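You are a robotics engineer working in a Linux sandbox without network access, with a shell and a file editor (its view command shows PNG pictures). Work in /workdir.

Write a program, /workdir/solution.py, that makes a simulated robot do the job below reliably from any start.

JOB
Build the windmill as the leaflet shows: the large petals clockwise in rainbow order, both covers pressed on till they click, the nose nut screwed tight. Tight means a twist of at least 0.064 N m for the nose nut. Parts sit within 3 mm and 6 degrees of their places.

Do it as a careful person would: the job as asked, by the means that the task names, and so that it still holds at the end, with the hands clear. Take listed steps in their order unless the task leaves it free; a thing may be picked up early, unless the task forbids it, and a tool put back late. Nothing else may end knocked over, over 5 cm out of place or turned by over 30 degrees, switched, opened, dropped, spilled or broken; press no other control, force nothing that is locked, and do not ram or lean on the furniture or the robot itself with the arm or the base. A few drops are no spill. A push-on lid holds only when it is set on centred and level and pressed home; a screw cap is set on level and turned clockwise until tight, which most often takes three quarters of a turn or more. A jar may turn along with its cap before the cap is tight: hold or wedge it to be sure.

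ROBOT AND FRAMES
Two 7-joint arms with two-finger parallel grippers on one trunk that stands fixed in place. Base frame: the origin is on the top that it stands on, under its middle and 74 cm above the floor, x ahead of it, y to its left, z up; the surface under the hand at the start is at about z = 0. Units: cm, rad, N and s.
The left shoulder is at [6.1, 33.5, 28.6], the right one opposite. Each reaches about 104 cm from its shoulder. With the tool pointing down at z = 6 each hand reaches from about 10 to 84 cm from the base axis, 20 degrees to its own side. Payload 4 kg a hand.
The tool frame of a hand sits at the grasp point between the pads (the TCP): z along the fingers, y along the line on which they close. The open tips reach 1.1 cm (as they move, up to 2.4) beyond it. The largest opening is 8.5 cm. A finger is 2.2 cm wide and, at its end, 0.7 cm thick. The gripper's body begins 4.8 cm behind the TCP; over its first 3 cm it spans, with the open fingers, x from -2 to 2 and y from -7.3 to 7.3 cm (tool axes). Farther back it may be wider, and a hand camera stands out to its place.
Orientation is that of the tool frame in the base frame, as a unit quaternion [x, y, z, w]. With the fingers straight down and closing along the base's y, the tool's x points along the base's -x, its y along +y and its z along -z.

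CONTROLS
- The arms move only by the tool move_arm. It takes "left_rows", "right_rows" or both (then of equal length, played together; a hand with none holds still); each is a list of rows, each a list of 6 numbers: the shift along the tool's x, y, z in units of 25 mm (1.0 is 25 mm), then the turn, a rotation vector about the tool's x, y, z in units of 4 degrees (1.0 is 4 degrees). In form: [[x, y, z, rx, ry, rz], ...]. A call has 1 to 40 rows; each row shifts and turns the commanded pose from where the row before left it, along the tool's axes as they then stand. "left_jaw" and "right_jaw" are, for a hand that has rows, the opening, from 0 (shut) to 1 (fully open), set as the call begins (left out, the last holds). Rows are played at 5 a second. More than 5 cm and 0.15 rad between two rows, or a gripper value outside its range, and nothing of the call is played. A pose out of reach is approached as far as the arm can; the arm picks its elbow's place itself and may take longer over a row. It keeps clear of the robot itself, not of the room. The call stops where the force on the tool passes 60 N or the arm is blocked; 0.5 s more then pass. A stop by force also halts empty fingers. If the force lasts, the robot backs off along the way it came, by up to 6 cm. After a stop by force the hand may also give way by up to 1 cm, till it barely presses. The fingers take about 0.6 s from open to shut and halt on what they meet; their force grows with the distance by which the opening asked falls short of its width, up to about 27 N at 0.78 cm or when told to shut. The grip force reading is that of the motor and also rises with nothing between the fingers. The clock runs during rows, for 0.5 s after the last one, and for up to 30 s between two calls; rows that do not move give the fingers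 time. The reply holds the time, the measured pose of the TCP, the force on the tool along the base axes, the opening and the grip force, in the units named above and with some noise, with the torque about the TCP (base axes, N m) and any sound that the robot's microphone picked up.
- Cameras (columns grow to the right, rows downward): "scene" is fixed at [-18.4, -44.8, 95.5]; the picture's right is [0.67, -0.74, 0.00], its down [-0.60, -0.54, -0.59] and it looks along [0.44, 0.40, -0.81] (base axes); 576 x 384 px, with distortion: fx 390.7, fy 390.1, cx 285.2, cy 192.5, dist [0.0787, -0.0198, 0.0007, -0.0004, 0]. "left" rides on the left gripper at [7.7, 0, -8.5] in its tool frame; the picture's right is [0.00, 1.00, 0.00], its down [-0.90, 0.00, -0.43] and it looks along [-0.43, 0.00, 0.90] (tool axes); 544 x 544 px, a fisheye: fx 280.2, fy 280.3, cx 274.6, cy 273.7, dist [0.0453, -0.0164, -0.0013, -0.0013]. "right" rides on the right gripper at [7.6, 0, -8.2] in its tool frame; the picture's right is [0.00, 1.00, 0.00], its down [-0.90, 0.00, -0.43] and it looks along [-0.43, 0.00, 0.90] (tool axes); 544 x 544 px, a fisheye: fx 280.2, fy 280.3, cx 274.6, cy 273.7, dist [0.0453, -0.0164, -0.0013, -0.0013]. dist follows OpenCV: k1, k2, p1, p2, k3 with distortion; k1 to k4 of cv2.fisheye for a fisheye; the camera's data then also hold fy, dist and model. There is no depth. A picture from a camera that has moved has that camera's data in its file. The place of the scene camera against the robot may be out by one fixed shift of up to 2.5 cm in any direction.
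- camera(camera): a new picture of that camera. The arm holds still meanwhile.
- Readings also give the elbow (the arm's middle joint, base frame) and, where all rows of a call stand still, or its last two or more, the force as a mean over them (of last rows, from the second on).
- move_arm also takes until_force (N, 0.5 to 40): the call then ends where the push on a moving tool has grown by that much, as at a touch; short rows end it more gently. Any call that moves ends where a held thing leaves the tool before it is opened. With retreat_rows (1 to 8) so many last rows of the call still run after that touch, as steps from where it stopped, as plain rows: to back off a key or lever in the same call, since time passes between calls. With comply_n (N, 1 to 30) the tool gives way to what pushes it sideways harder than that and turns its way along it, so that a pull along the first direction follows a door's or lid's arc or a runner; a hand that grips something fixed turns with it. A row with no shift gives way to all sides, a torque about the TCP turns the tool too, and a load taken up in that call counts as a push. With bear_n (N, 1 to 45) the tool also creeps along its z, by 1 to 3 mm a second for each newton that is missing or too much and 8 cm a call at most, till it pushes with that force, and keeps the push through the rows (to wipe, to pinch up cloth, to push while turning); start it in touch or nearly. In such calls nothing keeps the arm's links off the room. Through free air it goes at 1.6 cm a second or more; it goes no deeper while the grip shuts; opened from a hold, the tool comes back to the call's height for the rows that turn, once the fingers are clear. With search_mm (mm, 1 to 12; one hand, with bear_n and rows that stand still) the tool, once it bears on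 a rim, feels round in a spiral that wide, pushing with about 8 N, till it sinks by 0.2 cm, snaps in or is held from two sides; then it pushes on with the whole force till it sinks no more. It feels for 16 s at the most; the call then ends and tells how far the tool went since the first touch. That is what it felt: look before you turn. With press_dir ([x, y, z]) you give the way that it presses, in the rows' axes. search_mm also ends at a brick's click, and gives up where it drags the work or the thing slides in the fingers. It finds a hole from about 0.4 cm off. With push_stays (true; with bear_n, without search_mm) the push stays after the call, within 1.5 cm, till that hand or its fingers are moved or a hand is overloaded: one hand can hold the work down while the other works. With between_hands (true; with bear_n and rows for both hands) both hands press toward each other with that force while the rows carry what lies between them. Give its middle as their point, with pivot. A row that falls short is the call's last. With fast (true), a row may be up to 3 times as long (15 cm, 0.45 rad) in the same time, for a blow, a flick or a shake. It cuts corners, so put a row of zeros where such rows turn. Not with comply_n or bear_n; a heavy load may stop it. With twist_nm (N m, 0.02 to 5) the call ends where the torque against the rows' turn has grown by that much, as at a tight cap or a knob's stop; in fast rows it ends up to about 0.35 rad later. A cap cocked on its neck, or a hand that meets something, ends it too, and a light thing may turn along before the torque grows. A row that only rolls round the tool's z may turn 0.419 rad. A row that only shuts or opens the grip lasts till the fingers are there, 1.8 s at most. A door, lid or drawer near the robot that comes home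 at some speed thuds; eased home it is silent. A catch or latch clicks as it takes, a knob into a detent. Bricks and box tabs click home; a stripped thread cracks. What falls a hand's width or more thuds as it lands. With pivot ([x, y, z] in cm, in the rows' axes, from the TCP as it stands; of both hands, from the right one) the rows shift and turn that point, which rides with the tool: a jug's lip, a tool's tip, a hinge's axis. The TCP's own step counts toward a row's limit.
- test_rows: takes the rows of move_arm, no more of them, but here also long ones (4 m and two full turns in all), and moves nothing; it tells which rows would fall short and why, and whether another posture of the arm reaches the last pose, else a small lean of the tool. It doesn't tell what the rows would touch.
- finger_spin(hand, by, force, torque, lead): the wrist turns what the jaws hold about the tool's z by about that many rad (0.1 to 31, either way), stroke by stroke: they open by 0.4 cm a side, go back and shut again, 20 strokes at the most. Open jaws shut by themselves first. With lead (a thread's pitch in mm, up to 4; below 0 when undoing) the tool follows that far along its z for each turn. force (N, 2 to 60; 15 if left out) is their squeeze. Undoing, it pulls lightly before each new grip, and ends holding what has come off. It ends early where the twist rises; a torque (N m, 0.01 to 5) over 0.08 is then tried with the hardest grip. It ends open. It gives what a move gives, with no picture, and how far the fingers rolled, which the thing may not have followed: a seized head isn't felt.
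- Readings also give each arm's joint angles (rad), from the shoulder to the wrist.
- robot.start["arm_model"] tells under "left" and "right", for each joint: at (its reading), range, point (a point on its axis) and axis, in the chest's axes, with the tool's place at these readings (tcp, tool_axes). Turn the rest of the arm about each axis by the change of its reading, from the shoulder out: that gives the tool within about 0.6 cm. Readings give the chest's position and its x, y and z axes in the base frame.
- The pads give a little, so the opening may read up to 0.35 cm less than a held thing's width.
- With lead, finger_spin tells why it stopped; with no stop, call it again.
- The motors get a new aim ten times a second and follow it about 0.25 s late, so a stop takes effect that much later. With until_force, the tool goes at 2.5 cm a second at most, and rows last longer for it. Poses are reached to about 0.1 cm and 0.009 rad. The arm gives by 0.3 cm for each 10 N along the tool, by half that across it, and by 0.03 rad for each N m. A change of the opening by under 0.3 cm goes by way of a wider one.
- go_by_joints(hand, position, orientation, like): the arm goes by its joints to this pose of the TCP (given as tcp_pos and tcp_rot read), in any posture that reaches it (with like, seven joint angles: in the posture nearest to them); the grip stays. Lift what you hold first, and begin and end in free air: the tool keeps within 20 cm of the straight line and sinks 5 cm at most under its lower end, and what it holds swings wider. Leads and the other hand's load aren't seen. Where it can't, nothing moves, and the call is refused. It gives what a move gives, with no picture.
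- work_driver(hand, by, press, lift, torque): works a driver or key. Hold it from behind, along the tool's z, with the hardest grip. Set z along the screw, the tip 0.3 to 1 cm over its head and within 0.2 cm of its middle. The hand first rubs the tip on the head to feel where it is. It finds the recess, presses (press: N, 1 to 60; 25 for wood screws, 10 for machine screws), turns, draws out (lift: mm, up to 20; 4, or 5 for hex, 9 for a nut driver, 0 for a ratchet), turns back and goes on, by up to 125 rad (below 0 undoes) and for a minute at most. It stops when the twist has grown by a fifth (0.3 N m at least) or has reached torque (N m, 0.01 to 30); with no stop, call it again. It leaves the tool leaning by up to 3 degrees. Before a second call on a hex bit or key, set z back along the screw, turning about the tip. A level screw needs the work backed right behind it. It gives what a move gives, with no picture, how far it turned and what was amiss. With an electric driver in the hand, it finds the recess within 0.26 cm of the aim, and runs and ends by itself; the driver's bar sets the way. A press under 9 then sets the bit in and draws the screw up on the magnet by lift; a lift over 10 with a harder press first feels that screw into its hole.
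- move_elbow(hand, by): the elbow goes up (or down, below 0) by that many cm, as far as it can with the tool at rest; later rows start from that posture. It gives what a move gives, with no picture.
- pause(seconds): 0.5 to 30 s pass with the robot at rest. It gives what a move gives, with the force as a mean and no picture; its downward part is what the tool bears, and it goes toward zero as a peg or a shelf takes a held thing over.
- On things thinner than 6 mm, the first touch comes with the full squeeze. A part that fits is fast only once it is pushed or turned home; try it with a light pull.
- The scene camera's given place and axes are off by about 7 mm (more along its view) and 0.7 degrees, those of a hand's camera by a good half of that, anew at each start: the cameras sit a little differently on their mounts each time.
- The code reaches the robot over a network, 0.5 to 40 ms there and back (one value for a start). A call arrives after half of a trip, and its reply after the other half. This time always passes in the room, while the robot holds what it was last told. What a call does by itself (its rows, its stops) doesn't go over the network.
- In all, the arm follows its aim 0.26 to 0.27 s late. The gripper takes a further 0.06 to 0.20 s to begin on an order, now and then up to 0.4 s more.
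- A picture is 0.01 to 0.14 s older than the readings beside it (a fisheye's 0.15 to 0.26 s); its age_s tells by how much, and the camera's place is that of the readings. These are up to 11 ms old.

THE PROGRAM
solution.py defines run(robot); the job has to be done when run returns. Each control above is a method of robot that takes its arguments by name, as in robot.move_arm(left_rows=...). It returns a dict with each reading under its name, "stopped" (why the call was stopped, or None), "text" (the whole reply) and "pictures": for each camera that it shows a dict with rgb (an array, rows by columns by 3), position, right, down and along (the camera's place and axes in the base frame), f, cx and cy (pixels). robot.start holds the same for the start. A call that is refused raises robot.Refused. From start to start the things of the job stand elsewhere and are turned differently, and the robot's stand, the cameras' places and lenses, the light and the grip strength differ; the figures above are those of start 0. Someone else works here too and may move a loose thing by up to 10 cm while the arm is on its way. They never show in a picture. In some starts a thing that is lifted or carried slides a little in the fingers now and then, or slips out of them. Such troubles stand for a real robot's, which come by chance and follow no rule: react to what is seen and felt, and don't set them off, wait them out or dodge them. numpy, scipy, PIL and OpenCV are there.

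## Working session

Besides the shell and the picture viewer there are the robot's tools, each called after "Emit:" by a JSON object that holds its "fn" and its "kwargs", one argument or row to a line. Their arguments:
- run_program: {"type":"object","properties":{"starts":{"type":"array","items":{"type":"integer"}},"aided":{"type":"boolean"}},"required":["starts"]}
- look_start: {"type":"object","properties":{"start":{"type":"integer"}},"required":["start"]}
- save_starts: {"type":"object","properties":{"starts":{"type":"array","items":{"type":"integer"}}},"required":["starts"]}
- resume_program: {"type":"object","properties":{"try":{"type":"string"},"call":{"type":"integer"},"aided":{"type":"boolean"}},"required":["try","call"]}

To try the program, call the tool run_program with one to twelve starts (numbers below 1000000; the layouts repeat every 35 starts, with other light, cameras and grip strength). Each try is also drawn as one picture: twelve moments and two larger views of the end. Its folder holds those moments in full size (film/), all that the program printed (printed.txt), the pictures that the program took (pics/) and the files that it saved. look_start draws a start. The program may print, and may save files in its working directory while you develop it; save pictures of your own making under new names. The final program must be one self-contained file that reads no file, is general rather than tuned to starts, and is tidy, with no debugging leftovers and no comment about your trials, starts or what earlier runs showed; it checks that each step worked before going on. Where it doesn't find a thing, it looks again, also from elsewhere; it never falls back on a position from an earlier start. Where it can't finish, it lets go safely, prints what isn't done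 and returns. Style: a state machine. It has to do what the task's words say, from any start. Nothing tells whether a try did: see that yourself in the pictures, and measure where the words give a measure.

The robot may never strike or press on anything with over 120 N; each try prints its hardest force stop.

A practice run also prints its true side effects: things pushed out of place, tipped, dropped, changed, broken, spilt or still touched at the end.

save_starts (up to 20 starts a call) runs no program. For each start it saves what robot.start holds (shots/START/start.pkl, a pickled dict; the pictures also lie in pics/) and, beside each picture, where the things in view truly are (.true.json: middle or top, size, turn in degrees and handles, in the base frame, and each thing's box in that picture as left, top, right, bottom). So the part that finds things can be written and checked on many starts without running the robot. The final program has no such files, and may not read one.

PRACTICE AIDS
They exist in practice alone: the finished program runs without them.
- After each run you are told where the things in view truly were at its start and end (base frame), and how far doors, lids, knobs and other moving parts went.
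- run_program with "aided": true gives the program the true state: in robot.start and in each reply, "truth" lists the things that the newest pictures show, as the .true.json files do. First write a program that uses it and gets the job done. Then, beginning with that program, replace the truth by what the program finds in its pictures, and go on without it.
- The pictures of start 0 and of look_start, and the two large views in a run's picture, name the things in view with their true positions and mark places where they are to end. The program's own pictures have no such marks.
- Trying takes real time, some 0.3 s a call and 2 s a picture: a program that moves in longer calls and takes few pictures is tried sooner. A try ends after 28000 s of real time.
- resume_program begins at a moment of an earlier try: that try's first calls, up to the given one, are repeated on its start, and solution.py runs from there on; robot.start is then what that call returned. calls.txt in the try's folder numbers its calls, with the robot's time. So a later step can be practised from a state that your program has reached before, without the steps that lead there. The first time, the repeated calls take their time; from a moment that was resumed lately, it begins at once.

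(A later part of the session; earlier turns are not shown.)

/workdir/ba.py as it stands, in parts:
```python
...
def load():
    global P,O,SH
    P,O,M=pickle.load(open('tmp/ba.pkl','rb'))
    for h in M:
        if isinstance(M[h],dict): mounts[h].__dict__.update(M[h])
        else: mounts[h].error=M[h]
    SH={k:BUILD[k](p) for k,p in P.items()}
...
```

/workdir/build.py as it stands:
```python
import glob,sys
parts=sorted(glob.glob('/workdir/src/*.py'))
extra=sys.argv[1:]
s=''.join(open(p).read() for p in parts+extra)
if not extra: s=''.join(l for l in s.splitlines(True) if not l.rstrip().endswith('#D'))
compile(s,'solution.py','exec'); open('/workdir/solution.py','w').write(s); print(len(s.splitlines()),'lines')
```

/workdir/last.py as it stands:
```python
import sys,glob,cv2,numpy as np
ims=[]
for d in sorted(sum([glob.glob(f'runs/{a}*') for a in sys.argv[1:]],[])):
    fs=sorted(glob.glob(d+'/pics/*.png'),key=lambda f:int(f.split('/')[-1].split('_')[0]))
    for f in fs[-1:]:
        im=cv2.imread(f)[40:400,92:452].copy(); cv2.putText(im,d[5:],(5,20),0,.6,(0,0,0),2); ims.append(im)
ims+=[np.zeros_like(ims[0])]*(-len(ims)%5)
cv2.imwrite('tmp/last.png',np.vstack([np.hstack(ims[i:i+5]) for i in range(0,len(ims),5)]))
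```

Emit:
{"fn": "run_program", "kwargs": {
  "starts": [101,136,93,171]
}}

```text
start 101: the program ran to its end; ended at 1472 s after 789 calls; force stops 0; side effects: none; picture: runs/047_start101/film.png
truly, at the start (base frame, cm): axle collar middle [34.2, -17.5, 0.7], turned 94.0 degrees; large hub middle [20.9, 24.9, 2.0], turned 14.0 degrees; large petal middle [46.6, 4.9, 1.2], turned 5.0 degrees; large petal middle [58.1, -44.4, 1.2], turned -52.0 degrees; large petal middle [13.2, -18.3, 1.2], turned 87.0 degrees; large petal middle [24.2, -12.3, 1.2], turned -87.0 degrees; large petal middle [52.6, -29.1, 1.2], turned 60.0 degrees; large petal middle [30.4, 3.1, 1.2], turned -89.0 degrees; small hub middle [31.1, -55.1, 2.0], turned 27.0 degrees; small petal middle [23.6, -26.3, 1.4], turned -90.0 degrees; small petal middle [14.3, -32.1, 1.4], turned -104.0 degrees; small petal middle [41.3, -25.4, 1.4], turned 53.0 degrees; large hub cover middle [38.0, 22.8, 0.8], turned 38.0 degrees; small hub cover middle [34.1, -43.7, 0.8], turned 76.0 degrees; nose nut middle [14.2, -5.5, 0.9], turned -96.0 degrees; windmill stick middle [47.1, -8.0, 8.0], turned -90.0 degrees
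truly, at the end (base frame, cm): large hub middle [34.0, -8.0, 6.0], turned 15.0 degrees; large petal middle [41.6, -6.1, 6.4], turned 15.0 degrees; large petal middle [39.5, -13.6, 6.4], turned -45.0 degrees; large petal middle [31.9, -15.5, 6.4], turned -105.0 degrees; large petal middle [26.5, -10.0, 6.4], turned -165.0 degrees; large petal middle [28.6, -2.4, 6.4], turned 135.0 degrees; large petal middle [36.1, -0.5, 6.4], turned 75.0 degrees; small hub middle [34.0, -8.0, 11.1], turned 115.0 degrees; small petal middle [31.3, -12.0, 11.1], turned -125.0 degrees; small petal middle [38.8, -8.4, 11.1], turned -5.0 degrees; small petal middle [32.0, -3.7, 11.1], turned 115.0 degrees; large hub cover middle [34.0, -8.0, 8.3], turned -7.0 degrees; small hub cover middle [34.0, -8.0, 13.4], turned 155.0 degrees; nose nut middle [34.0, -8.0, 15.2], turned -72.0 degrees
The windmill is built.

start 136: the program ran to its end; ended at 1552 s after 819 calls; force stops 0; side effects: none; picture: runs/047_start136/film.png
truly, at the start (base frame, cm): axle collar middle [34.2, -17.5, 0.7], turned 94.0 degrees; large hub middle [20.9, 24.9, 2.0], turned 14.0 degrees; large petal middle [46.6, 4.9, 1.2], turned 5.0 degrees; large petal middle [58.1, -44.4, 1.2], turned -52.0 degrees; large petal middle [13.2, -18.3, 1.2], turned 87.0 degrees; large petal middle [24.2, -12.3, 1.2], turned -87.0 degrees; large petal middle [52.6, -29.1, 1.2], turned 60.0 degrees; large petal middle [30.4, 3.1, 1.2], turned -89.0 degrees; small hub middle [31.1, -55.1, 2.0], turned 27.0 degrees; small petal middle [23.6, -26.3, 1.4], turned -90.0 degrees; small petal middle [14.3, -32.1, 1.4], turned -104.0 degrees; small petal middle [41.3, -25.4, 1.4], turned 53.0 degrees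; large hub cover middle [38.0, 22.8, 0.8], turned 38.0 degrees; small hub cover middle [34.1, -43.7, 0.8], turned 76.0 degrees; nose nut middle [14.2, -5.5, 0.9], turned -96.0 degrees; windmill stick middle [47.1, -8.0, 8.0], turned -90.0 degrees
truly, at the end (base frame, cm): large hub middle [34.0, -8.0, 6.0], turned 1.0 degrees; large petal middle [30.2, -14.8, 6.4], turned -119.0 degrees; large petal middle [26.2, -8.0, 6.4], turned -179.0 degrees; large petal middle [30.0, -1.2, 6.4], turned 121.0 degrees; large petal middle [37.8, -1.2, 6.4], turned 61.0 degrees; large petal middle [41.8, -7.9, 6.4], turned 1.0 degrees; large petal middle [37.9, -14.7, 6.4], turned -59.0 degrees; small hub middle [34.0, -8.0, 11.1], turned 90.0 degrees; small petal middle [29.9, -10.5, 11.1], turned -150.0 degrees; small petal middle [38.2, -10.4, 11.1], turned -30.0 degrees; small petal middle [33.9, -3.2, 11.1], turned 90.0 degrees; large hub cover middle [34.0, -8.0, 8.3], turned -18.0 degrees; small hub cover middle [34.0, -8.0, 13.4], turned 122.0 degrees; nose nut middle [34.0, -8.0, 15.2], turned -75.0 degrees
large hub: it has slipped out of the fingers
The windmill is built.

start 93: the program ran to its end; ended at 1521 s after 827 calls; force stops 0; side effects: none; picture: runs/047_start93/film.png
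truly, at the start (base frame, cm): axle collar middle [43.6, 48.4, 0.7], turned 52.0 degrees; large hub middle [16.6, 58.8, 2.0], turned 165.0 degrees; large petal middle [34.1, 45.7, 1.2], turned 75.0 degrees; large petal middle [47.7, -20.5, 1.2], turned -99.0 degrees; large petal middle [21.1, -11.0, 1.2], turned 129.0 degrees; large petal middle [32.2, 27.4, 1.2], turned 13.0 degrees; large petal middle [59.2, -8.8, 1.2], turned 73.0 degrees; large petal middle [19.0, 43.0, 1.2], turned -153.0 degrees; small hub middle [28.4, 7.9, 2.0], turned 2.0 degrees; small petal middle [63.2, 7.4, 1.4], turned 26.0 degrees; small petal middle [15.8, 16.2, 1.4], turned -157.0 degrees; small petal middle [33.5, -16.6, 1.4], turned -85.0 degrees; large hub cover middle [42.1, 59.9, 0.8], turned -134.0 degrees; small hub cover middle [16.8, -22.4, 0.8], turned 178.0 degrees; nose nut middle [7.3, 11.0, 0.9], turned 101.0 degrees; windmill stick middle [47.1, 17.0, 8.0], turned -90.0 degrees
truly, at the end (base frame, cm): large hub middle [34.0, 17.0, 6.0], turned 124.0 degrees; large petal middle [41.8, 17.5, 6.4], turned 4.0 degrees; large petal middle [38.3, 10.4, 6.4], turned -56.0 degrees; large petal middle [30.5, 10.0, 6.4], turned -116.0 degrees; large petal middle [26.2, 16.5, 6.4], turned -176.0 degrees; large petal middle [29.7, 23.5, 6.4], turned 124.0 degrees; large petal middle [37.5, 24.0, 6.4], turned 64.0 degrees; small hub middle [34.0, 17.0, 11.1], turned -15.0 degrees; small petal middle [38.6, 15.8, 11.1], turned -15.0 degrees; small petal middle [32.8, 21.6, 11.1], turned 105.0 degrees; small petal middle [30.6, 13.6, 11.1], turned -135.0 degrees; large hub cover middle [34.0, 17.0, 8.3], turned -150.0 degrees; small hub cover middle [34.0, 17.0, 13.4],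 turned -60.0 degrees; nose nut middle [34.0, 17.0, 15.2], turned 61.0 degrees
small hub: it has slipped out of the fingers
purple petal: it has slipped out of the fingers
The windmill is built.

start 171: the program ran to its end; ended at 1920 s after 1027 calls; force stops 0; side effects: none; picture: runs/047_start171/film.png
truly, at the start (base frame, cm): axle collar middle [34.2, -17.5, 0.7], turned 94.0 degrees; large hub middle [20.9, 24.9, 2.0], turned 14.0 degrees; large petal middle [46.6, 4.9, 1.2], turned 5.0 degrees; large petal middle [58.1, -44.4, 1.2], turned -52.0 degrees; large petal middle [13.2, -18.3, 1.2], turned 87.0 degrees; large petal middle [24.2, -12.3, 1.2], turned -87.0 degrees; large petal middle [52.6, -29.1, 1.2], turned 60.0 degrees; large petal middle [30.4, 3.1, 1.2], turned -89.0 degrees; small hub middle [31.1, -55.1, 2.0], turned 27.0 degrees; small petal middle [23.6, -26.3, 1.4], turned -90.0 degrees; small petal middle [14.3, -32.1, 1.4], turned -104.0 degrees; small petal middle [41.3, -25.4, 1.4], turned 53.0 degrees; large hub cover middle [38.0, 22.8, 0.8], turned 38.0 degrees; small hub cover middle [34.1, -43.7, 0.8], turned 76.0 degrees; nose nut middle [14.2, -5.5, 0.9], turned -96.0 degrees; windmill stick middle [47.1, -8.0, 8.0], turned -90.0 degrees
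truly, at the end (base frame, cm): large hub middle [33.9, -8.0, 6.0], turned 14.0 degrees; large petal middle [31.7, -15.5, 6.4], turned -106.0 degrees; large petal middle [26.3, -9.8, 6.4], turned -166.0 degrees; large petal middle [28.6, -2.3, 6.4], turned 134.0 degrees; large petal middle [36.2, -0.5, 6.4], turned 74.0 degrees; large petal middle [41.6, -6.2, 6.4], turned 14.0 degrees; large petal middle [39.3, -13.7, 6.4], turned -46.0 degrees; small hub middle [34.0, -8.0, 11.1], turned 108.0 degrees; small petal middle [30.8, -11.6, 11.1], turned -132.0 degrees; small petal middle [38.6, -9.0, 11.1], turned -12.0 degrees; small petal middle [32.5, -3.4, 11.1], turned 108.0 degrees; large hub cover middle [33.9, -8.0, 8.3], turned 83.0 degrees; small hub cover middle [34.0, -8.0, 13.4], turned 142.0 degrees; nose nut middle [34.0, -8.0, 15.2], turned -71.0 degrees
orange petal: it has slipped out of the fingers
orange petal: it has slipped out of the fingers
small petal 1: it or its seat has shifted
small petal 2: it has slipped out of the fingers
small petal 2: something is no longer where it was
small petal 2: it has slipped out of the fingers
The windmill is built.
```

```bash
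cd /workdir; for r in 101 136 171 93; do echo == $r; grep -E -A0 "shove|found small|press|spin|Traceback|real" runs/047_start$r/notes.txt | cut -c1-230; done; python3 - <<'E'
import pickle
for r in (101,136):
    L=pickle.load(open(f'/workdir/runs/047_start{r}/log.pkl','rb'))
    c=[c for c in L['calls'] if c[0]=='finger_spin']
    print(c[-2][2]['text']); print('--')
E
python3 last.py 047; python3 build.py; rm -rf tmp/src_048; cp -r src tmp/src_048; diff tmp/solution_045.py solution.py; awk 'length>120' solution.py | wc -l; grep -nE "note\(|open\(|pickle|#D" solution.py; python3 -m pyflakes solution.py 2>&1 | head
```

```text
== 101
[124 233] shove small petal 1 left 8.976733731780646 [-4.503 -2.6 0. ] [ 26.69 -21.85 2.784]
--
[148 281] found small petal 1 [ 21.503 -27.917 1.4 ] 1.41
--
[763 1278] spin 9.006 None [ 0.036 0.086 17.25 ] 
[765 1324] spin 9.006 None [ 0.076 0.006 17.1 ] 
[767 1370] spin 9.006 None [ 0.046 0.036 17. ] 
[769 1416] spin 9.006 None [ 0.036 0.076 16.94 ] 
[771 1433] spin 1.763 the twist at the wrist rose to the torque asked for [-0.004 -0.094 16.93 ] 
[773 1445] spin 0.035 the twist at the wrist rose to the torque asked for [-0.014 0.076 16.92 ] 
--
[789 1472] real 1847 cpu 132 MB 432
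== 136
[141 265] shove small petal 2 left 8.959571243965506 [-4.503 -2.6 0. ] [ 26.672 -21.797 2.784]
--
[165 319] found small petal 2 [ 21.198 -27.838 1.444] 1.42
--
[790 1350] spin 9.006 None [ 0.076 0.13 17.29 ] 
[792 1395] spin 9.006 None [ 0.146 0.12 17.16 ] 
[796 1442] spin 9.006 None [-0.074 0.07 17.07 ] 
[798 1488] spin 9.006 None [ 0.056 0.02 16.98 ] 
[800 1514] spin 1.588 the twist at the wrist rose to the torque asked for [ 0.056 0.03 16.96 ] 
[804 1528] spin 0.017 the twist at the wrist rose to the torque asked for [-0.034 -0.04 16.95 ] 
--
[819 1552] real 1898 cpu 139 MB 388
== 171
[129 237] shove small petal 2 left 8.97235819167714 [-4.503 -2.6 0. ] [ 26.668 -21.782 2.784]
--
[153 289] found small petal 2 [ 20.725 -28.23 1.381] 1.41
--
[617 1034] found small petal 1 [22.897 24.154 1.498] 1.41
--
[718 1222] found small petal 2 [ 24.169 -29.117 1.439] 1.43
--
[762 1307] found small petal 2 [ 23.03 -52.98 1.407] 1.4
--
[795 1367] found small petal 2 [ 28.057 -56.761 1.572] 1.58
--
[999 1729] spin 9.006 None [-0.006 -0.006 16.92 ] 
[1001 1766] spin 9.006 None [-0.066 0.074 16.86 ] 
[1003 1811] spin 9.006 None [ 0.074 -0.006 16.83 ] 
[1005 1857] spin 9.006 None [ 0.014 0.024 16.75 ] 
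[1007 1882] spin 1.588 the twist at the wrist rose to the torque asked for [ 0.054 0.054 16.64 ] 
[1010 1895] spin 0.035 the twist at the wrist rose to the torque asked for [-0.026 -0.066 16.65 ] 
--
[1025 1920] real 2512 cpu 173 MB 394
== 93
[131 244] found small hub [28.305 6.815 2.025] 0.0
--
[798 1325] spin 9.006 None [-0.049 0.065 17.21 ] 
[800 1371] spin 9.006 None [-0.039 -0.005 17.11 ] 
[802 1408] spin 9.006 None [ 0.071 -0.035 17. ] 
[804 1453] spin 9.006 None [ 0.041 -0.055 16.89 ] 
[807 1480] spin 1.641 the twist at the wrist rose to the torque asked for [ 0.101 0.105 16.83 ] 
[810 1493] spin 0.017 the twist at the wrist rose to the torque asked for [-0.029 -0.045 16.82 ] 
--
[826 1521] real 1856 cpu 114 MB 340
t: 1432.7
left_tcp_pos: [34.0, -8.13, 16.93]
left_tcp_rot: [-0.414, 0.91, 0.001, -0.001]
left_contact_force: [0.2, -0.9, -0.3]
left_mean force: [-0.16, 0.14, 0.03]
left_torque: [-0.01, -0.02, 0.03]
left_gripper_width: 3.76
left_grasp_force: 0.0
left_joint angles: [0.637, 0.642, -0.55, 1.522, 0.36, 1.08, 1.019]
left_elbow: [26.43, 18.9, 62.48]
right_tcp_pos: [43.1, -32.93, 82.82]
right_tcp_rot: [0.256, 0.772, 0.182, 0.552]
right_contact_force: [0.5, -0.8, 0.9]
right_mean force: [0.09, -0.3, -0.21]
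right_torque: [0.0, 0.02, 0.01]
right_gripper_width: 2.94
right_grasp_force: 0.0
right_joint angles: [0.042, -0.298, 0.012, 0.998, 0.033, 1.203, 2.484]
right_elbow: [-6.4, -34.11, 68.89]
chest position: [-0.01, -0.0, 28.59]
chest axes: [[1.0, 0.0, 0.0], [0.0, 1.0, 0.0], [0.0, 0.0, 1.0]]
fingers rolled: 1.763
strokes: 3
stopped: the twist at the wrist rose to the torque asked for
--
t: 1513.5
left_tcp_pos: [34.05, -7.98, 16.96]
left_tcp_rot: [-0.648, 0.762, 0.003, -0.003]
left_contact_force: [-0.1, 0.2, 0.1]
left_mean force: [-0.03, -0.12, 0.05]
left_torque: [0.02, -0.02, 0.0]
left_gripper_width: 3.9
left_grasp_force: 0.2
left_joint angles: [0.714, 0.613, -0.407, 1.524, 0.255, 1.061, 0.552]
left_elbow: [24.38, 17.31, 63.19]
right_tcp_pos: [43.13, -32.88, 82.81]
right_tcp_rot: [0.386, 0.717, 0.277, 0.511]
right_contact_force: [-0.7, 0.1, -0.1]
right_mean force: [0.12, -0.11, -0.05]
right_torque: [-0.01, 0.0, 0.01]
right_gripper_width: 3.01
right_grasp_force: 0.0
right_joint angles: [0.038, -0.298, 0.016, 0.998, 0.023, 1.203, 2.14]
right_elbow: [-6.51, -34.21, 68.62]
chest position: [-0.01, -0.01, 28.57]
chest axes: [[1.0, 0.0, 0.0], [0.0, 1.0, 0.0], [0.0, 0.0, 1.0]]
fingers rolled: 1.588
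strokes: 4
stopped: the twist at the wrist rose to the torque asked for
--
2725 lines
1927,1928c1927,1928
< def free_pushes(part, things):
<     """The shifts along the table that a part has room for.
---
> def free_pushes(part, things, off_centre):
>     """The shifts along the table that a part has room for, pushed off its middle by a share of its half width.
1934c1934
<         passed, ahead = swept(part, [0 * Z, push]), unit(push)
---
>         passed, ahead, aside = swept(part, [0 * Z, push]), unit(push), unit(np.cross(Z, push))
1936c1936,1938
<             along = np.where(length(np.cross(offsets, ahead)) < 1.8, offsets @ ahead, np.inf)
---
>             across = offsets @ aside
>             line = np.interp(off_centre, (-1, 0, 1), (across.min(), 0, across.max()))
>             along = np.where(np.abs(across - line) < 1.8, offsets @ ahead, np.inf)
1938c1940,1953
<             yield push + 1.2 * ahead, part.middle + (along.min() - 1.9) * ahead, edge
---
>             yield push + 1.2 * ahead, part.middle + line * aside + (along.min() - 1.9) * ahead, edge
> 
> 
> def plan_push(arm, part, things, push, start, edge, limit):
>     """How an arm gets its shut fingers behind a part. Fingers that point ahead would ride up over a low edge."""
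>     tips = [shift(*start[:2]) @ spin @ turn(Y * lean) @ DOWN for spin in SPINS[::2] for lean in (0, -0.35, 0.35)]
>     tools = [t @ shift(z=-finger_reach(0)) for t in tips if edge > 1 or t[:3, 2] @ unit(push) < 0.05]
>     tools = [moved(t, (0.08 - above_table(t, 0)) * Z) for t in tools]
> 
>     def hindrance(way):
>         return crowding(way, 0, things + [part]) + crowding([way[0], moved(way[0], push)], 0, things)
> 
>     return best_reach(arm.alone.supposing(opening=0), tools, [3 * (1 + t[2, 2]) for t in tools],
>                       lambda t: (backward(t, 8), push), hindrance, limit)
1942c1957
<     """The best way to push a part with shut fingers to where it can be picked up, as (arm, reach, push).
---
>     """The best way to push a part to where it can be picked up, as (arm, reach, push).
1944c1959
<     Fingers that point ahead would ride up over a low edge."""
---
>     A push off its middle may only turn it, so that comes second."""
1946,1958c1961,1968
<     for (push, start, edge), arm in itertools.product(free_pushes(part, things), arms):
<         tips = [shift(*start[:2]) @ spin @ turn(Y * lean) @ DOWN for spin in SPINS[::2] for lean in (0, -0.35, 0.35)]
<         tools = [t @ shift(z=-finger_reach(0)) for t in tips if edge > 1 or t[:3, 2] @ unit(push) < 0.05]
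<         tools = [moved(t, (0.08 - above_table(t, 0)) * Z) for t in tools]
< 
<         def hindrance(way):
<             return crowding(way, 0, things + [part]) + crowding([way[0], moved(way[0], push)], 0, things)
< 
<         reach = best_reach(arm.alone.supposing(opening=0), tools, [3 * (1 + t[2, 2]) for t in tools],
<                            lambda t: (backward(t, 8), push), hindrance, best[1].cost)
<         if reach.way and arm.room.to_table_edge(part.middle + push) > part.shape.radius + 2:
<             reach.cost += plan_take(arms, part.at(moved(part.pose, push)), things, limit=20)[0]
<             best = min(best, (arm, reach, push), key=lambda plan: plan[1].cost)
---
>     for off_centre in (0, -0.45, 0.45, -0.85, 0.85):
>         doubt = 12 * abs(off_centre)
>         for (push, start, edge), arm in itertools.product(free_pushes(part, things, off_centre), arms):
>             if doubt < best[1].cost and arm.room.to_table_edge(part.middle + push) > part.shape.radius + 2:
>                 reach = plan_push(arm, part, things, push, start, edge, best[1].cost - doubt)
>                 if reach.way:
>                     reach.cost += doubt + plan_take(arms, part.at(moved(part.pose, push)), things, limit=20)[0]
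>                     best = min(best, (arm, reach, push), key=lambda plan: plan[1].cost)
2265c2275
<         return costs[1] > costs[0] + 3
---
>         return costs[1] > costs[0] + 3 or np.isinf(costs[1])
0
python3.13: No module named pyflakes
```

View /workdir/tmp/last.png

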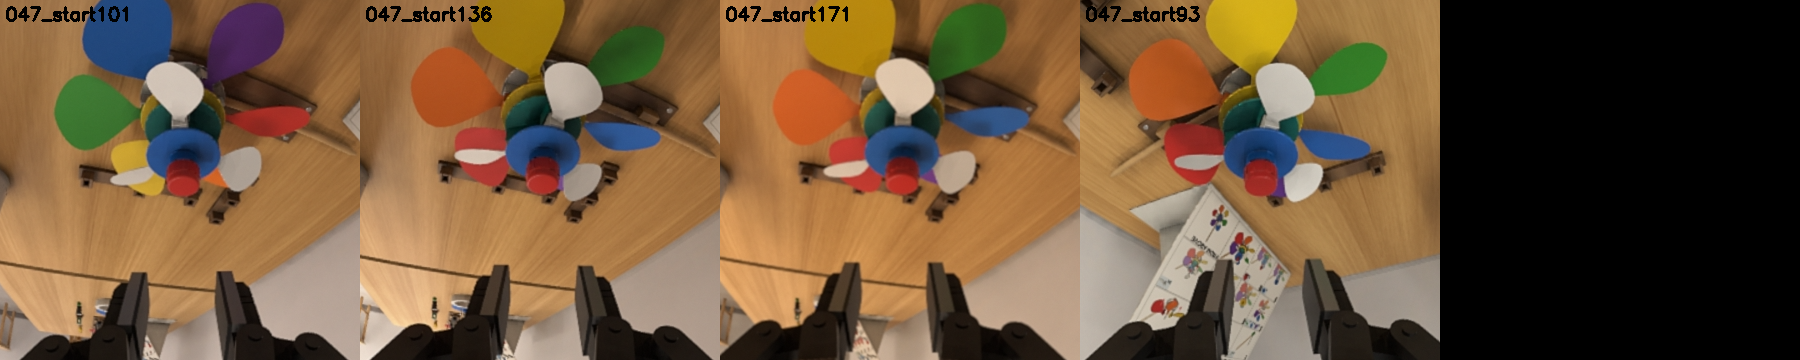

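```bash
cd /workdir && md5sum solution.py && python3 build.py && md5sum solution.py && grep -cE "note\(|open\(|pickle|#D|harness" solution.py; head -30 solution.py; tail -5 solution.py; grep -h "down" runs/047_start101/notes.txt | grep -i snap | cut -c1-200; ls runs | tail -8
```

```text
57d3be429f8b0a7afd50081804f7e167  solution.py
2725 lines
57d3be429f8b0a7afd50081804f7e167  solution.py
0
"""Builds the toy windmill with two arms.

The hand cameras find the parts by fitting their shapes to the pictures. A state machine (Job, at the end) then takes
the parts in the leaflet's order: it picks one up, checks the hold, feels it into its seat and looks at the result.
A part that has been moved or has slipped out is looked for again.
"""

import collections
import contextlib
import copy
import enum
import itertools
import math
from dataclasses import dataclass
from functools import cached_property, lru_cache

import cv2
import numpy as np
from scipy.interpolate import CubicSpline
from scipy.spatial import ConvexHull, cKDTree
from scipy.spatial.distance import cdist
from scipy.spatial.transform import Rotation

# ----------------------------------------------------------------------------------------------
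# Geometry. Lengths are in cm, angles in rad; a pose is a 4 x 4 matrix.
# ----------------------------------------------------------------------------------------------

rad = math.radians
X, Y, Z = np.eye(3)

        print(f"Not built in: {missing}." if missing else "The windmill is built.")


def run(robot):
    Job(robot).run()
[495 834] down [-0.02 -0.04 0.05 -0. 0. 0. ] [ 0.8 -1.7 -0.6] snap
[719 1182] down [-0.02 0.03 0.01 0. -0. -0. ] [-0.1 0. 0.6] snap
045_start31
045_start32
045_start33
045_start34
047_start101
047_start136
047_start171
047_start93
```

Emit:
{"fn": "run_program", "kwargs": {
  "starts": [66,70,71,72,73]
}}

```text
start 66: the program ran to its end; ended at 1467 s after 808 calls; force stops 0; side effects: none; picture: runs/048_start66/film.png
truly, at the start (base frame, cm): axle collar middle [34.2, -17.5, 0.7], turned 94.0 degrees; large hub middle [20.9, 24.9, 2.0], turned 14.0 degrees; large petal middle [46.6, 4.9, 1.2], turned 5.0 degrees; large petal middle [58.1, -44.4, 1.2], turned -52.0 degrees; large petal middle [13.2, -18.3, 1.2], turned 87.0 degrees; large petal middle [24.2, -12.3, 1.2], turned -87.0 degrees; large petal middle [52.6, -29.1, 1.2], turned 60.0 degrees; large petal middle [30.4, 3.1, 1.2], turned -89.0 degrees; small hub middle [31.1, -55.1, 2.0], turned 27.0 degrees; small petal middle [23.6, -26.3, 1.4], turned -90.0 degrees; small petal middle [14.3, -32.1, 1.4], turned -104.0 degrees; small petal middle [41.3, -25.4, 1.4], turned 53.0 degrees; large hub cover middle [38.0, 22.8, 0.8], turned 38.0 degrees; small hub cover middle [34.1, -43.7, 0.8], turned 76.0 degrees; nose nut middle [14.2, -5.5, 0.9], turned -96.0 degrees; windmill stick middle [47.1, -8.0, 8.0], turned -90.0 degrees
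truly, at the end (base frame, cm): large hub middle [34.0, -8.0, 6.0], turned 20.0 degrees; large petal middle [39.9, -13.2, 6.4], turned -40.0 degrees; large petal middle [32.6, -15.7, 6.4], turned -100.0 degrees; large petal middle [26.7, -10.6, 6.4], turned -160.0 degrees; large petal middle [28.1, -2.9, 6.4], turned 140.0 degrees; large petal middle [35.5, -0.4, 6.4], turned 80.0 degrees; large petal middle [41.4, -5.5, 6.4], turned 20.0 degrees; small hub middle [34.0, -8.0, 11.1], turned 75.0 degrees; small petal middle [37.4, -11.4, 11.1], turned -45.0 degrees; small petal middle [29.4, -9.3, 11.1], turned -165.0 degrees; small petal middle [35.2, -3.4, 11.1], turned 75.0 degrees; large hub cover middle [34.0, -8.0, 8.3], turned 4.0 degrees; small hub cover middle [34.0, -8.0, 13.4], turned 114.0 degrees; nose nut middle [34.0, -8.0, 15.2], turned -75.0 degrees
The windmill is built.

start 70: the program ran to its end; ended at 1445 s after 770 calls; force stops 0; side effects: none; picture: runs/048_start70/film.png
truly, at the start (base frame, cm): axle collar middle [25.2, 1.9, 0.7], turned 125.0 degrees; large hub middle [19.7, 33.6, 2.0], turned 82.0 degrees; large petal middle [41.2, 7.5, 1.2], turned -170.0 degrees; large petal middle [8.4, -14.9, 1.2], turned 14.0 degrees; large petal middle [41.9, -26.6, 2.9], turned -90.0 degrees; large petal middle [36.2, 29.1, 1.2], turned -125.0 degrees; large petal middle [30.4, -18.0, 2.3], turned -74.0 degrees; large petal middle [17.4, 5.1, 1.2], turned 80.0 degrees; small hub middle [16.1, -41.2, 2.0], turned -1.0 degrees; small petal middle [41.6, -13.5, 1.4], turned 106.0 degrees; small petal middle [59.1, -31.5, 1.4], turned 138.0 degrees; small petal middle [53.9, -16.3, 1.4], turned -124.0 degrees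; large hub cover middle [32.6, 48.1, 0.8], turned 79.0 degrees; small hub cover middle [29.9, -36.7, 0.8], turned -118.0 degrees; nose nut middle [14.3, 20.1, 0.9], turned 147.0 degrees; leaflet middle [63.5, 28.2, 13.3], turned -94.0 degrees
truly, at the end (base frame, cm): large hub middle [34.0, -3.0, 6.0], turned 91.0 degrees; large petal middle [34.1, -10.9, 6.4], turned -89.0 degrees; large petal middle [27.3, -7.0, 6.4], turned -149.0 degrees; large petal middle [27.2, 0.8, 6.4], turned 151.0 degrees; large petal middle [34.0, 4.8, 6.4], turned 91.0 degrees; large petal middle [40.8, 0.9, 6.4], turned 31.0 degrees; large petal middle [40.8, -6.9, 6.4], turned -29.0 degrees; small hub middle [34.0, -3.0, 11.1], turned -14.0 degrees; small petal middle [32.7, 1.6, 11.1], turned 105.0 degrees; small petal middle [30.7, -6.5, 11.1], turned -134.0 degrees; small petal middle [38.7, -4.2, 11.1], turned -14.0 degrees; large hub cover middle [34.0, -3.0, 8.3], turned -60.0 degrees; small hub cover middle [34.0, -3.0, 13.4], turned -103.0 degrees; nose nut middle [34.0, -3.0, 15.2], turned 121.0 degrees
collar: it or its seat has shifted
The windmill is built.

start 71: the program ran to its end; ended at 1554 s after 838 calls; force stops 0; side effects: none; picture: runs/048_start71/film.png
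truly, at the start (base frame, cm): axle collar middle [29.2, 5.3, 0.7], turned 5.0 degrees; large hub middle [24.6, 36.9, 2.0], turned -83.0 degrees; large petal middle [44.8, 2.8, 1.2], turned 9.0 degrees; large petal middle [25.7, -40.7, 1.2], turned 161.0 degrees; large petal middle [9.9, -12.2, 1.2], turned 110.0 degrees; large petal middle [45.6, 28.9, 1.2], turned -171.0 degrees; large petal middle [29.8, -18.9, 1.2], turned 18.0 degrees; large petal middle [12.5, 12.7, 1.2], turned -80.0 degrees; small hub middle [32.4, -55.6, 2.0], turned -167.0 degrees; small petal middle [60.6, -27.4, 1.4], turned 51.0 degrees; small petal middle [49.1, -19.1, 2.0], turned -87.0 degrees; small petal middle [25.5, -5.5, 1.4], turned -74.0 degrees; large hub cover middle [38.6, 46.0, 0.8], turned -54.0 degrees; small hub cover middle [57.3, -43.1, 0.8], turned 119.0 degrees; nose nut middle [47.0, -33.9, 0.9], turned -33.0 degrees; windmill stick middle [47.1, -8.0, 8.0], turned -90.0 degrees
truly, at the end (base frame, cm): large hub middle [34.0, -8.0, 6.0], turned 167.0 degrees; large petal middle [41.6, -9.9, 6.4], turned -13.0 degrees; large petal middle [36.2, -15.5, 6.4], turned -73.0 degrees; large petal middle [28.6, -13.7, 6.4], turned -133.0 degrees; large petal middle [26.4, -6.2, 6.4], turned 167.0 degrees; large petal middle [31.8, -0.6, 6.4], turned 107.0 degrees; large petal middle [39.4, -2.4, 6.4], turned 47.0 degrees; small hub middle [34.0, -8.0, 11.1], turned -92.0 degrees; small petal middle [33.9, -12.8, 11.1], turned -92.0 degrees; small petal middle [29.9, -5.6, 11.1], turned 148.0 degrees; small petal middle [38.2, -5.8, 11.1], turned 28.0 degrees; large hub cover middle [34.0, -8.0, 8.3], turned -148.0 degrees; small hub cover middle [34.0, -8.0,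 13.4], turned 143.0 degrees; nose nut middle [34.0, -8.0, 15.2], turned 10.0 degrees
orange petal: the fingers did not close on it as they should
yellow petal: it has met something above the table
small petal 3: the fingers did not close on it as they should
The windmill is built.

start 72: the program ran to its end; ended at 1495 s after 829 calls; force stops 0; side effects: none; picture: runs/048_start72/film.png
truly, at the start (base frame, cm): axle collar middle [29.9, 22.9, 0.7], turned -13.0 degrees; large hub middle [20.6, 29.6, 2.0], turned 165.0 degrees; large petal middle [23.4, -6.0, 1.2], turned -83.0 degrees; large petal middle [16.5, -61.2, 1.2], turned 9.0 degrees; large petal middle [41.9, -36.6, 2.9], turned -90.0 degrees; large petal middle [45.2, 2.6, 1.4], turned 54.0 degrees; large petal middle [33.4, -36.6, 2.9], turned -90.0 degrees; large petal middle [40.9, 22.6, 1.2], turned 108.0 degrees; small hub middle [45.0, -57.5, 2.0], turned 34.0 degrees; small petal middle [68.1, -27.2, 1.4], turned -4.0 degrees; small petal middle [36.3, -22.8, 1.4], turned -157.0 degrees; small petal middle [58.7, -22.9, 1.4], turned -17.0 degrees; large hub cover middle [43.3, 37.0, 0.8], turned -155.0 degrees; small hub cover middle [25.7, -49.3, 0.8], turned -168.0 degrees; nose nut middle [15.0, -14.5, 0.9], turned 37.0 degrees; leaflet middle [64.4, 12.5, 13.3], turned -92.0 degrees
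truly, at the end (base frame, cm): large hub middle [33.9, -13.0, 6.0], turned -175.0 degrees; large petal middle [38.3, -19.5, 6.4], turned -55.0 degrees; large petal middle [30.5, -20.0, 6.4], turned -115.0 degrees; large petal middle [26.2, -13.5, 6.4], turned -175.0 degrees; large petal middle [29.6, -6.5, 6.4], turned 125.0 degrees; large petal middle [37.3, -6.0, 6.4], turned 65.0 degrees; large petal middle [41.7, -12.4, 6.4], turned 5.0 degrees; small hub middle [33.9, -13.0, 11.1], turned 89.0 degrees; small petal middle [29.8, -15.4, 11.1], turned -151.0 degrees; small petal middle [33.9, -8.2, 11.1], turned 89.0 degrees; small petal middle [38.1, -15.4, 11.1], turned -31.0 degrees; large hub cover middle [33.9, -13.0, 8.3], turned -68.0 degrees; small hub cover middle [33.9, -13.0, 13.4], turned -91.0 degrees; nose nut middle [34.0, -13.0, 15.2], turned 54.0 degrees
small cover: something is no longer where it was
The windmill is built.

start 73: the program ran to its end; ended at 1586 s after 841 calls; force stops 0; side effects: none; picture: runs/048_start73/film.png
truly, at the start (base frame, cm): axle collar middle [28.0, 50.0, 0.7], turned -120.0 degrees; large hub middle [14.9, 66.9, 2.0], turned -6.0 degrees; large petal middle [17.1, 47.3, 1.2], turned 145.0 degrees; large petal middle [4.1, 13.5, 1.2], turned -57.0 degrees; large petal middle [19.1, 22.5, 1.2], turned -166.0 degrees; large petal middle [39.1, 46.7, 1.2], turned 124.0 degrees; large petal middle [27.6, -1.3, 1.6], turned 12.0 degrees; large petal middle [28.9, 33.4, 1.2], turned -8.0 degrees; small hub middle [29.7, -23.9, 2.0], turned -46.0 degrees; small petal middle [54.0, -3.5, 1.4], turned 90.0 degrees; small petal middle [49.6, -12.9, 1.4], turned 7.0 degrees; small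 petal middle [38.1, 8.8, 1.4], turned 179.0 degrees; large hub cover middle [31.6, 63.5, 0.8], turned -144.0 degrees; small hub cover middle [8.6, -15.7, 0.8], turned -152.0 degrees; nose nut middle [33.2, 15.4, 0.9], turned 17.0 degrees; leaflet middle [58.1, 47.6, 13.3], turned -90.0 degrees
truly, at the end (base frame, cm): large hub middle [29.0, 22.0, 6.0], turned -85.0 degrees; large petal middle [22.0, 25.5, 6.4], turned 155.0 degrees; large petal middle [28.4, 29.8, 6.4], turned 95.0 degrees; large petal middle [35.5, 26.4, 6.4], turned 35.0 degrees; large petal middle [36.0, 18.6, 6.4], turned -25.0 degrees; large petal middle [29.6, 14.2, 6.4], turned -85.0 degrees; large petal middle [22.5, 17.6, 6.4], turned -145.0 degrees; small hub middle [29.0, 22.0, 11.1], turned 62.0 degrees; small petal middle [31.2, 26.3, 11.1], turned 62.0 degrees; small petal middle [31.5, 17.9, 11.1], turned -58.0 degrees; small petal middle [24.2, 21.8, 11.1], turned -178.0 degrees; large hub cover middle [29.0, 22.0, 8.3], turned 172.0 degrees; small hub cover middle [29.0, 22.0, 13.4], turned 30.0 degrees; nose nut middle [29.0, 22.0, 15.2], turned 34.0 degrees
The windmill is built.
```

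Emit:
{"fn": "run_program", "kwargs": {
  "starts": [74,75,76,77,78]
}}

```text
start 74: the program ran to its end; ended at 1431 s after 781 calls; force stops 0; side effects: none; picture: runs/049_start74/film.png
truly, at the start (base frame, cm): axle collar middle [30.2, 24.2, 0.7], turned 127.0 degrees; large hub middle [10.6, 48.5, 2.0], turned 8.0 degrees; large petal middle [42.7, 27.8, 1.2], turned -88.0 degrees; large petal middle [19.3, 24.8, 1.2], turned -35.0 degrees; large petal middle [41.9, -6.6, 2.9], turned -90.0 degrees; large petal middle [31.1, 46.4, 1.2], turned -159.0 degrees; large petal middle [29.5, -11.5, 1.2], turned 84.0 degrees; large petal middle [20.3, 12.4, 1.2], turned -173.0 degrees; small hub middle [13.1, -10.0, 2.0], turned -24.0 degrees; small petal middle [44.3, -22.1, 1.4], turned -116.0 degrees; small petal middle [59.3, 0.5, 1.4], turned -5.0 degrees; small petal middle [52.7, 8.1, 1.4], turned -87.0 degrees; large hub cover middle [26.0, 58.5, 0.8], turned 8.0 degrees; small hub cover middle [33.6, -29.1, 0.8], turned -157.0 degrees; nose nut middle [37.3, -19.4, 0.9], turned -151.0 degrees; leaflet middle [60.3, 49.8, 13.3], turned -89.0 degrees
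truly, at the end (base frame, cm): large hub middle [34.0, 17.0, 6.0], turned -3.0 degrees; large petal middle [29.6, 10.5, 6.4], turned -123.0 degrees; large petal middle [26.2, 17.5, 6.4], turned 177.0 degrees; large petal middle [30.5, 24.0, 6.4], turned 117.0 degrees; large petal middle [38.3, 23.6, 6.4], turned 57.0 degrees; large petal middle [41.8, 16.6, 6.4], turned -3.0 degrees; large petal middle [37.4, 10.1, 6.4], turned -63.0 degrees; small hub middle [33.9, 17.0, 11.1], turned 30.0 degrees; small petal middle [38.1, 19.4, 11.1], turned 30.0 degrees; small petal middle [34.0, 12.3, 11.1], turned -90.0 degrees; small petal middle [29.8, 19.4, 11.1], turned 150.0 degrees; large hub cover middle [34.0, 17.0, 8.3], turned -54.0 degrees; small hub cover middle [33.9, 17.0, 13.4], turned -40.0 degrees; nose nut middle [34.0, 17.0, 15.2], turned -117.0 degrees
small hub: something is no longer where it was
The windmill is built.

start 75: the program ran to its end; ended at 1512 s after 835 calls; force stops 0; side effects: none; picture: runs/049_start75/film.png
truly, at the start (base frame, cm): axle collar middle [39.4, -12.7, 0.7], turned -81.0 degrees; large hub middle [32.7, 39.9, 2.0], turned 33.0 degrees; large petal middle [33.6, 20.6, 2.9], turned 90.0 degrees; large petal middle [6.3, -18.0, 1.2], turned -71.0 degrees; large petal middle [55.2, -41.6, 1.2], turned 74.0 degrees; large petal middle [44.9, 20.7, 1.2], turned 96.0 degrees; large petal middle [20.0, -1.5, 1.2], turned 51.0 degrees; large petal middle [22.1, 22.1, 1.2], turned -116.0 degrees; small hub middle [32.5, -32.0, 2.0], turned -39.0 degrees; small petal middle [19.9, -19.1, 1.4], turned -139.0 degrees; small petal middle [37.6, -22.2, 0.9], turned -52.0 degrees; small petal middle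 [44.9, 5.3, 1.4], turned 176.0 degrees; large hub cover middle [45.8, 36.4, 0.8], turned 92.0 degrees; small hub cover middle [17.3, -49.2, 0.8], turned -134.0 degrees; nose nut middle [39.6, 6.0, 0.9], turned 68.0 degrees; windmill stick middle [47.1, -3.0, 8.0], turned -90.0 degrees
truly, at the end (base frame, cm): large hub middle [34.0, -3.0, 6.0], turned 57.0 degrees; large petal middle [41.8, -3.5, 6.4], turned -3.0 degrees; large petal middle [37.4, -10.0, 6.4], turned -63.0 degrees; large petal middle [29.6, -9.4, 6.4], turned -123.0 degrees; large petal middle [26.2, -2.4, 6.4], turned 177.0 degrees; small hub middle [34.0, -3.0, 11.1], turned -39.0 degrees; small petal middle [29.5, -4.7, 11.1], turned -159.0 degrees; small petal middle [34.7, 1.7, 11.1], turned 81.0 degrees; small petal middle [37.7, -6.0, 11.1], turned -39.0 degrees; large hub cover middle [34.0, -3.0, 8.3], turned 141.0 degrees; small hub cover middle [34.0, -3.0, 13.4], turned -142.0 degrees; nose nut middle [34.0, -3.0, 15.2], turned 80.0 degrees
The windmill is built.

start 76: the program ran to its end; ended at 1448 s after 794 calls; force stops 0; side effects: none; picture: runs/049_start76/film.png
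truly, at the start (base frame, cm): axle collar middle [18.0, 24.6, 0.7], turned 147.0 degrees; large hub middle [27.7, 33.8, 2.0], turned -139.0 degrees; large petal middle [30.8, 13.4, 1.4], turned -81.0 degrees; large petal middle [33.9, -40.5, 1.2], turned -8.0 degrees; large petal middle [7.2, -17.0, 1.2], turned 160.0 degrees; large petal middle [42.7, 16.1, 2.4], turned 98.0 degrees; large petal middle [47.0, -29.5, 1.5], turned -13.0 degrees; large petal middle [19.8, 4.1, 1.2], turned -125.0 degrees; small hub middle [20.8, -40.6, 2.0], turned -97.0 degrees; small petal middle [25.1, -12.4, 1.4], turned -51.0 degrees; small petal middle [57.6, -31.6, 1.4], turned -46.0 degrees; small petal middle [54.3, -39.0, 1.4], turned 26.0 degrees; large hub cover middle [42.6, 35.0, 0.8], turned -47.0 degrees; small hub cover middle [15.3, -51.2, 0.8], turned -175.0 degrees; nose nut middle [39.7, 5.4, 0.9], turned 114.0 degrees; windmill stick middle [47.1, -3.0, 8.0], turned -90.0 degrees
truly, at the end (base frame, cm): large hub middle [34.0, -3.0, 6.0], turned -122.0 degrees; large petal middle [37.5, -10.0, 6.4], turned -62.0 degrees; large petal middle [29.8, -9.6, 6.4], turned -122.0 degrees; large petal middle [26.2, -2.6, 6.4], turned 178.0 degrees; large petal middle [30.5, 3.9, 6.4], turned 118.0 degrees; large petal middle [38.3, 3.5, 6.4], turned 58.0 degrees; large petal middle [41.8, -3.4, 6.4], turned -2.0 degrees; small hub middle [34.0, -3.0, 11.1], turned -64.0 degrees; small petal middle [29.2, -2.8, 11.1], turned 176.0 degrees; small petal middle [36.6, 1.0, 11.1], turned 56.0 degrees; small petal middle [36.1, -7.3, 11.1], turned -64.0 degrees; large hub cover middle [34.0, -3.0, 8.3], turned -121.0 degrees; small hub cover middle [34.0, -3.0, 13.4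], turned -174.0 degrees; nose nut middle [34.0, -3.0, 15.2], turned 97.0 degrees
nose nut: something is no longer where it was
The windmill is built.

start 77: the program ran to its end; ended at 1547 s after 822 calls; force stops 0; side effects: none; picture: runs/049_start77/film.png
truly, at the start (base frame, cm): axle collar middle [10.2, 0.8, 0.7], turned -120.0 degrees; large hub middle [38.9, 33.2, 2.0], turned -77.0 degrees; large petal middle [28.2, 34.8, 1.2], turned -90.0 degrees; large petal middle [17.2, -21.4, 1.2], turned 162.0 degrees; large petal middle [21.4, 7.6, 1.2], turned 69.0 degrees; large petal middle [40.5, 18.7, 1.6], turned 88.0 degrees; large petal middle [33.4, -14.6, 1.8], turned -101.0 degrees; large petal middle [2.1, 14.6, 1.2], turned -142.0 degrees; small hub middle [30.8, -50.0, 2.0], turned 7.0 degrees; small petal middle [43.6, -39.2, 1.4], turned 82.0 degrees; small petal middle [20.3, -10.2, 1.4], turned -34.0 degrees; small petal middle [55.9, -8.9, 1.4], turned -35.0 degrees; large hub cover middle [18.3, 41.7, 0.8], turned 76.0 degrees; small hub cover middle [28.5, -34.3, 0.8], turned 27.0 degrees; nose nut middle [43.2, -31.6, 0.9], turned 120.0 degrees; windmill stick middle [42.1, 2.0, 8.0], turned -90.0 degrees
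truly, at the end (base frame, cm): large hub middle [29.0, 2.0, 6.0], turned -16.0 degrees; large petal middle [23.4, -3.3, 6.4], turned -136.0 degrees; large petal middle [21.5, 4.3, 6.4], turned 164.0 degrees; large petal middle [27.2, 9.6, 6.4], turned 104.0 degrees; large petal middle [34.7, 7.4, 6.4], turned 44.0 degrees; large petal middle [36.5, -0.2, 6.4], turned -16.0 degrees; large petal middle [30.8, -5.6, 6.4], turned -76.0 degrees; small hub middle [29.0, 2.0, 11.1], turned 73.0 degrees; small petal middle [24.4, 0.9, 11.1], turned -167.0 degrees; small petal middle [32.4, -1.4, 11.1], turned -47.0 degrees; small petal middle [30.4, 6.6, 11.1], turned 73.0 degrees; large hub cover middle [29.0, 2.0, 8.3], turned 136.0 degrees; small hub cover middle [29.0, 2.0, 13.4], turned 83.0 degrees; nose nut middle [29.0, 2.0, 15.2], turned -179.0 degrees
blue petal: it has met something above the table
small petal 3: it has slipped out of the fingers
The windmill is built.

start 78: the program ran to its end; ended at 1511 s after 818 calls; force stops 0; side effects: none; picture: runs/049_start78/film.png
truly, at the start (base frame, cm): axle collar middle [23.9, -6.2, 0.7], turned 60.0 degrees; large hub middle [20.8, 37.4, 2.0], turned 111.0 degrees; large petal middle [15.6, -9.5, 1.2], turned 87.0 degrees; large petal middle [21.5, -26.2, 1.5], turned -100.0 degrees; large petal middle [38.7, -18.4, 1.2], turned -17.0 degrees; large petal middle [38.8, 22.4, 1.2], turned -156.0 degrees; large petal middle [41.5, -30.3, 1.5], turned -16.0 degrees; large petal middle [22.6, 21.7, 1.2], turned -107.0 degrees; small hub middle [30.6, -46.0, 2.0], turned 171.0 degrees; small petal middle [52.2, -44.0, 1.4], turned -162.0 degrees; small petal middle [44.4,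 5.1, 1.4], turned 130.0 degrees; small petal middle [28.1, 4.8, 1.4], turned 67.0 degrees; large hub cover middle [38.4, 36.9, 0.8], turned 117.0 degrees; small hub cover middle [31.4, -61.2, 0.8], turned 134.0 degrees; nose nut middle [28.2, -13.8, 0.9], turned 142.0 degrees; leaflet middle [62.7, 19.2, 13.3], turned -91.0 degrees
truly, at the end (base frame, cm): large hub middle [34.1, -8.0, 6.0], turned 105.0 degrees; large petal middle [26.5, -5.9, 6.4], turned 165.0 degrees; large petal middle [32.1, -0.4, 6.4], turned 105.0 degrees; large petal middle [39.6, -2.5, 6.4], turned 45.0 degrees; large petal middle [41.6, -10.1, 6.4], turned -15.0 degrees; large petal middle [36.0, -15.6, 6.4], turned -75.0 degrees; large petal middle [28.5, -13.5, 6.4], turned -135.0 degrees; small hub middle [34.0, -8.0, 11.1], turned -92.0 degrees; small petal middle [29.9, -5.5, 11.1], turned 148.0 degrees; small petal middle [33.9, -12.8, 11.1], turned -92.0 degrees; small petal middle [38.3, -5.7, 11.1], turned 28.0 degrees; large hub cover middle [34.1, -8.0, 8.3], turned 71.0 degrees; small hub cover middle [34.0, -8.0, 13.4], turned -164.0 degrees; nose nut middle [34.0, -8.0, 15.2], turned 115.0 degrees
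The windmill is built.
```

```bash
cd /workdir && python3 last.py 048 049 && md5sum solution.py runs/04[89]_*/solution.py && cat runs/04[89]_*/printed.txt | sort | uniq -c
```

```text
57d3be429f8b0a7afd50081804f7e167  solution.py
57d3be429f8b0a7afd50081804f7e167  runs/048_start66/solution.py
57d3be429f8b0a7afd50081804f7e167  runs/048_start70/solution.py
57d3be429f8b0a7afd50081804f7e167  runs/048_start71/solution.py
57d3be429f8b0a7afd50081804f7e167  runs/048_start72/solution.py
57d3be429f8b0a7afd50081804f7e167  runs/048_start73/solution.py
57d3be429f8b0a7afd50081804f7e167  runs/049_start74/solution.py
57d3be429f8b0a7afd50081804f7e167  runs/049_start75/solution.py
57d3be429f8b0a7afd50081804f7e167  runs/049_start76/solution.py
57d3be429f8b0a7afd50081804f7e167  runs/049_start77/solution.py
57d3be429f8b0a7afd50081804f7e167  runs/049_start78/solution.py
     10 The windmill is built.
      1 blue petal: it has met something above the table
      1 collar: it or its seat has shifted
      1 nose nut: something is no longer where it was
      1 orange petal: the fingers did not close on it as they should
      1 small cover: something is no longer where it was
      1 small hub: something is no longer where it was
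      1 small petal 3: it has slipped out of the fingers
      1 small petal 3: the fingers did not close on it as they should
      1 yellow petal: it has met something above the table
```

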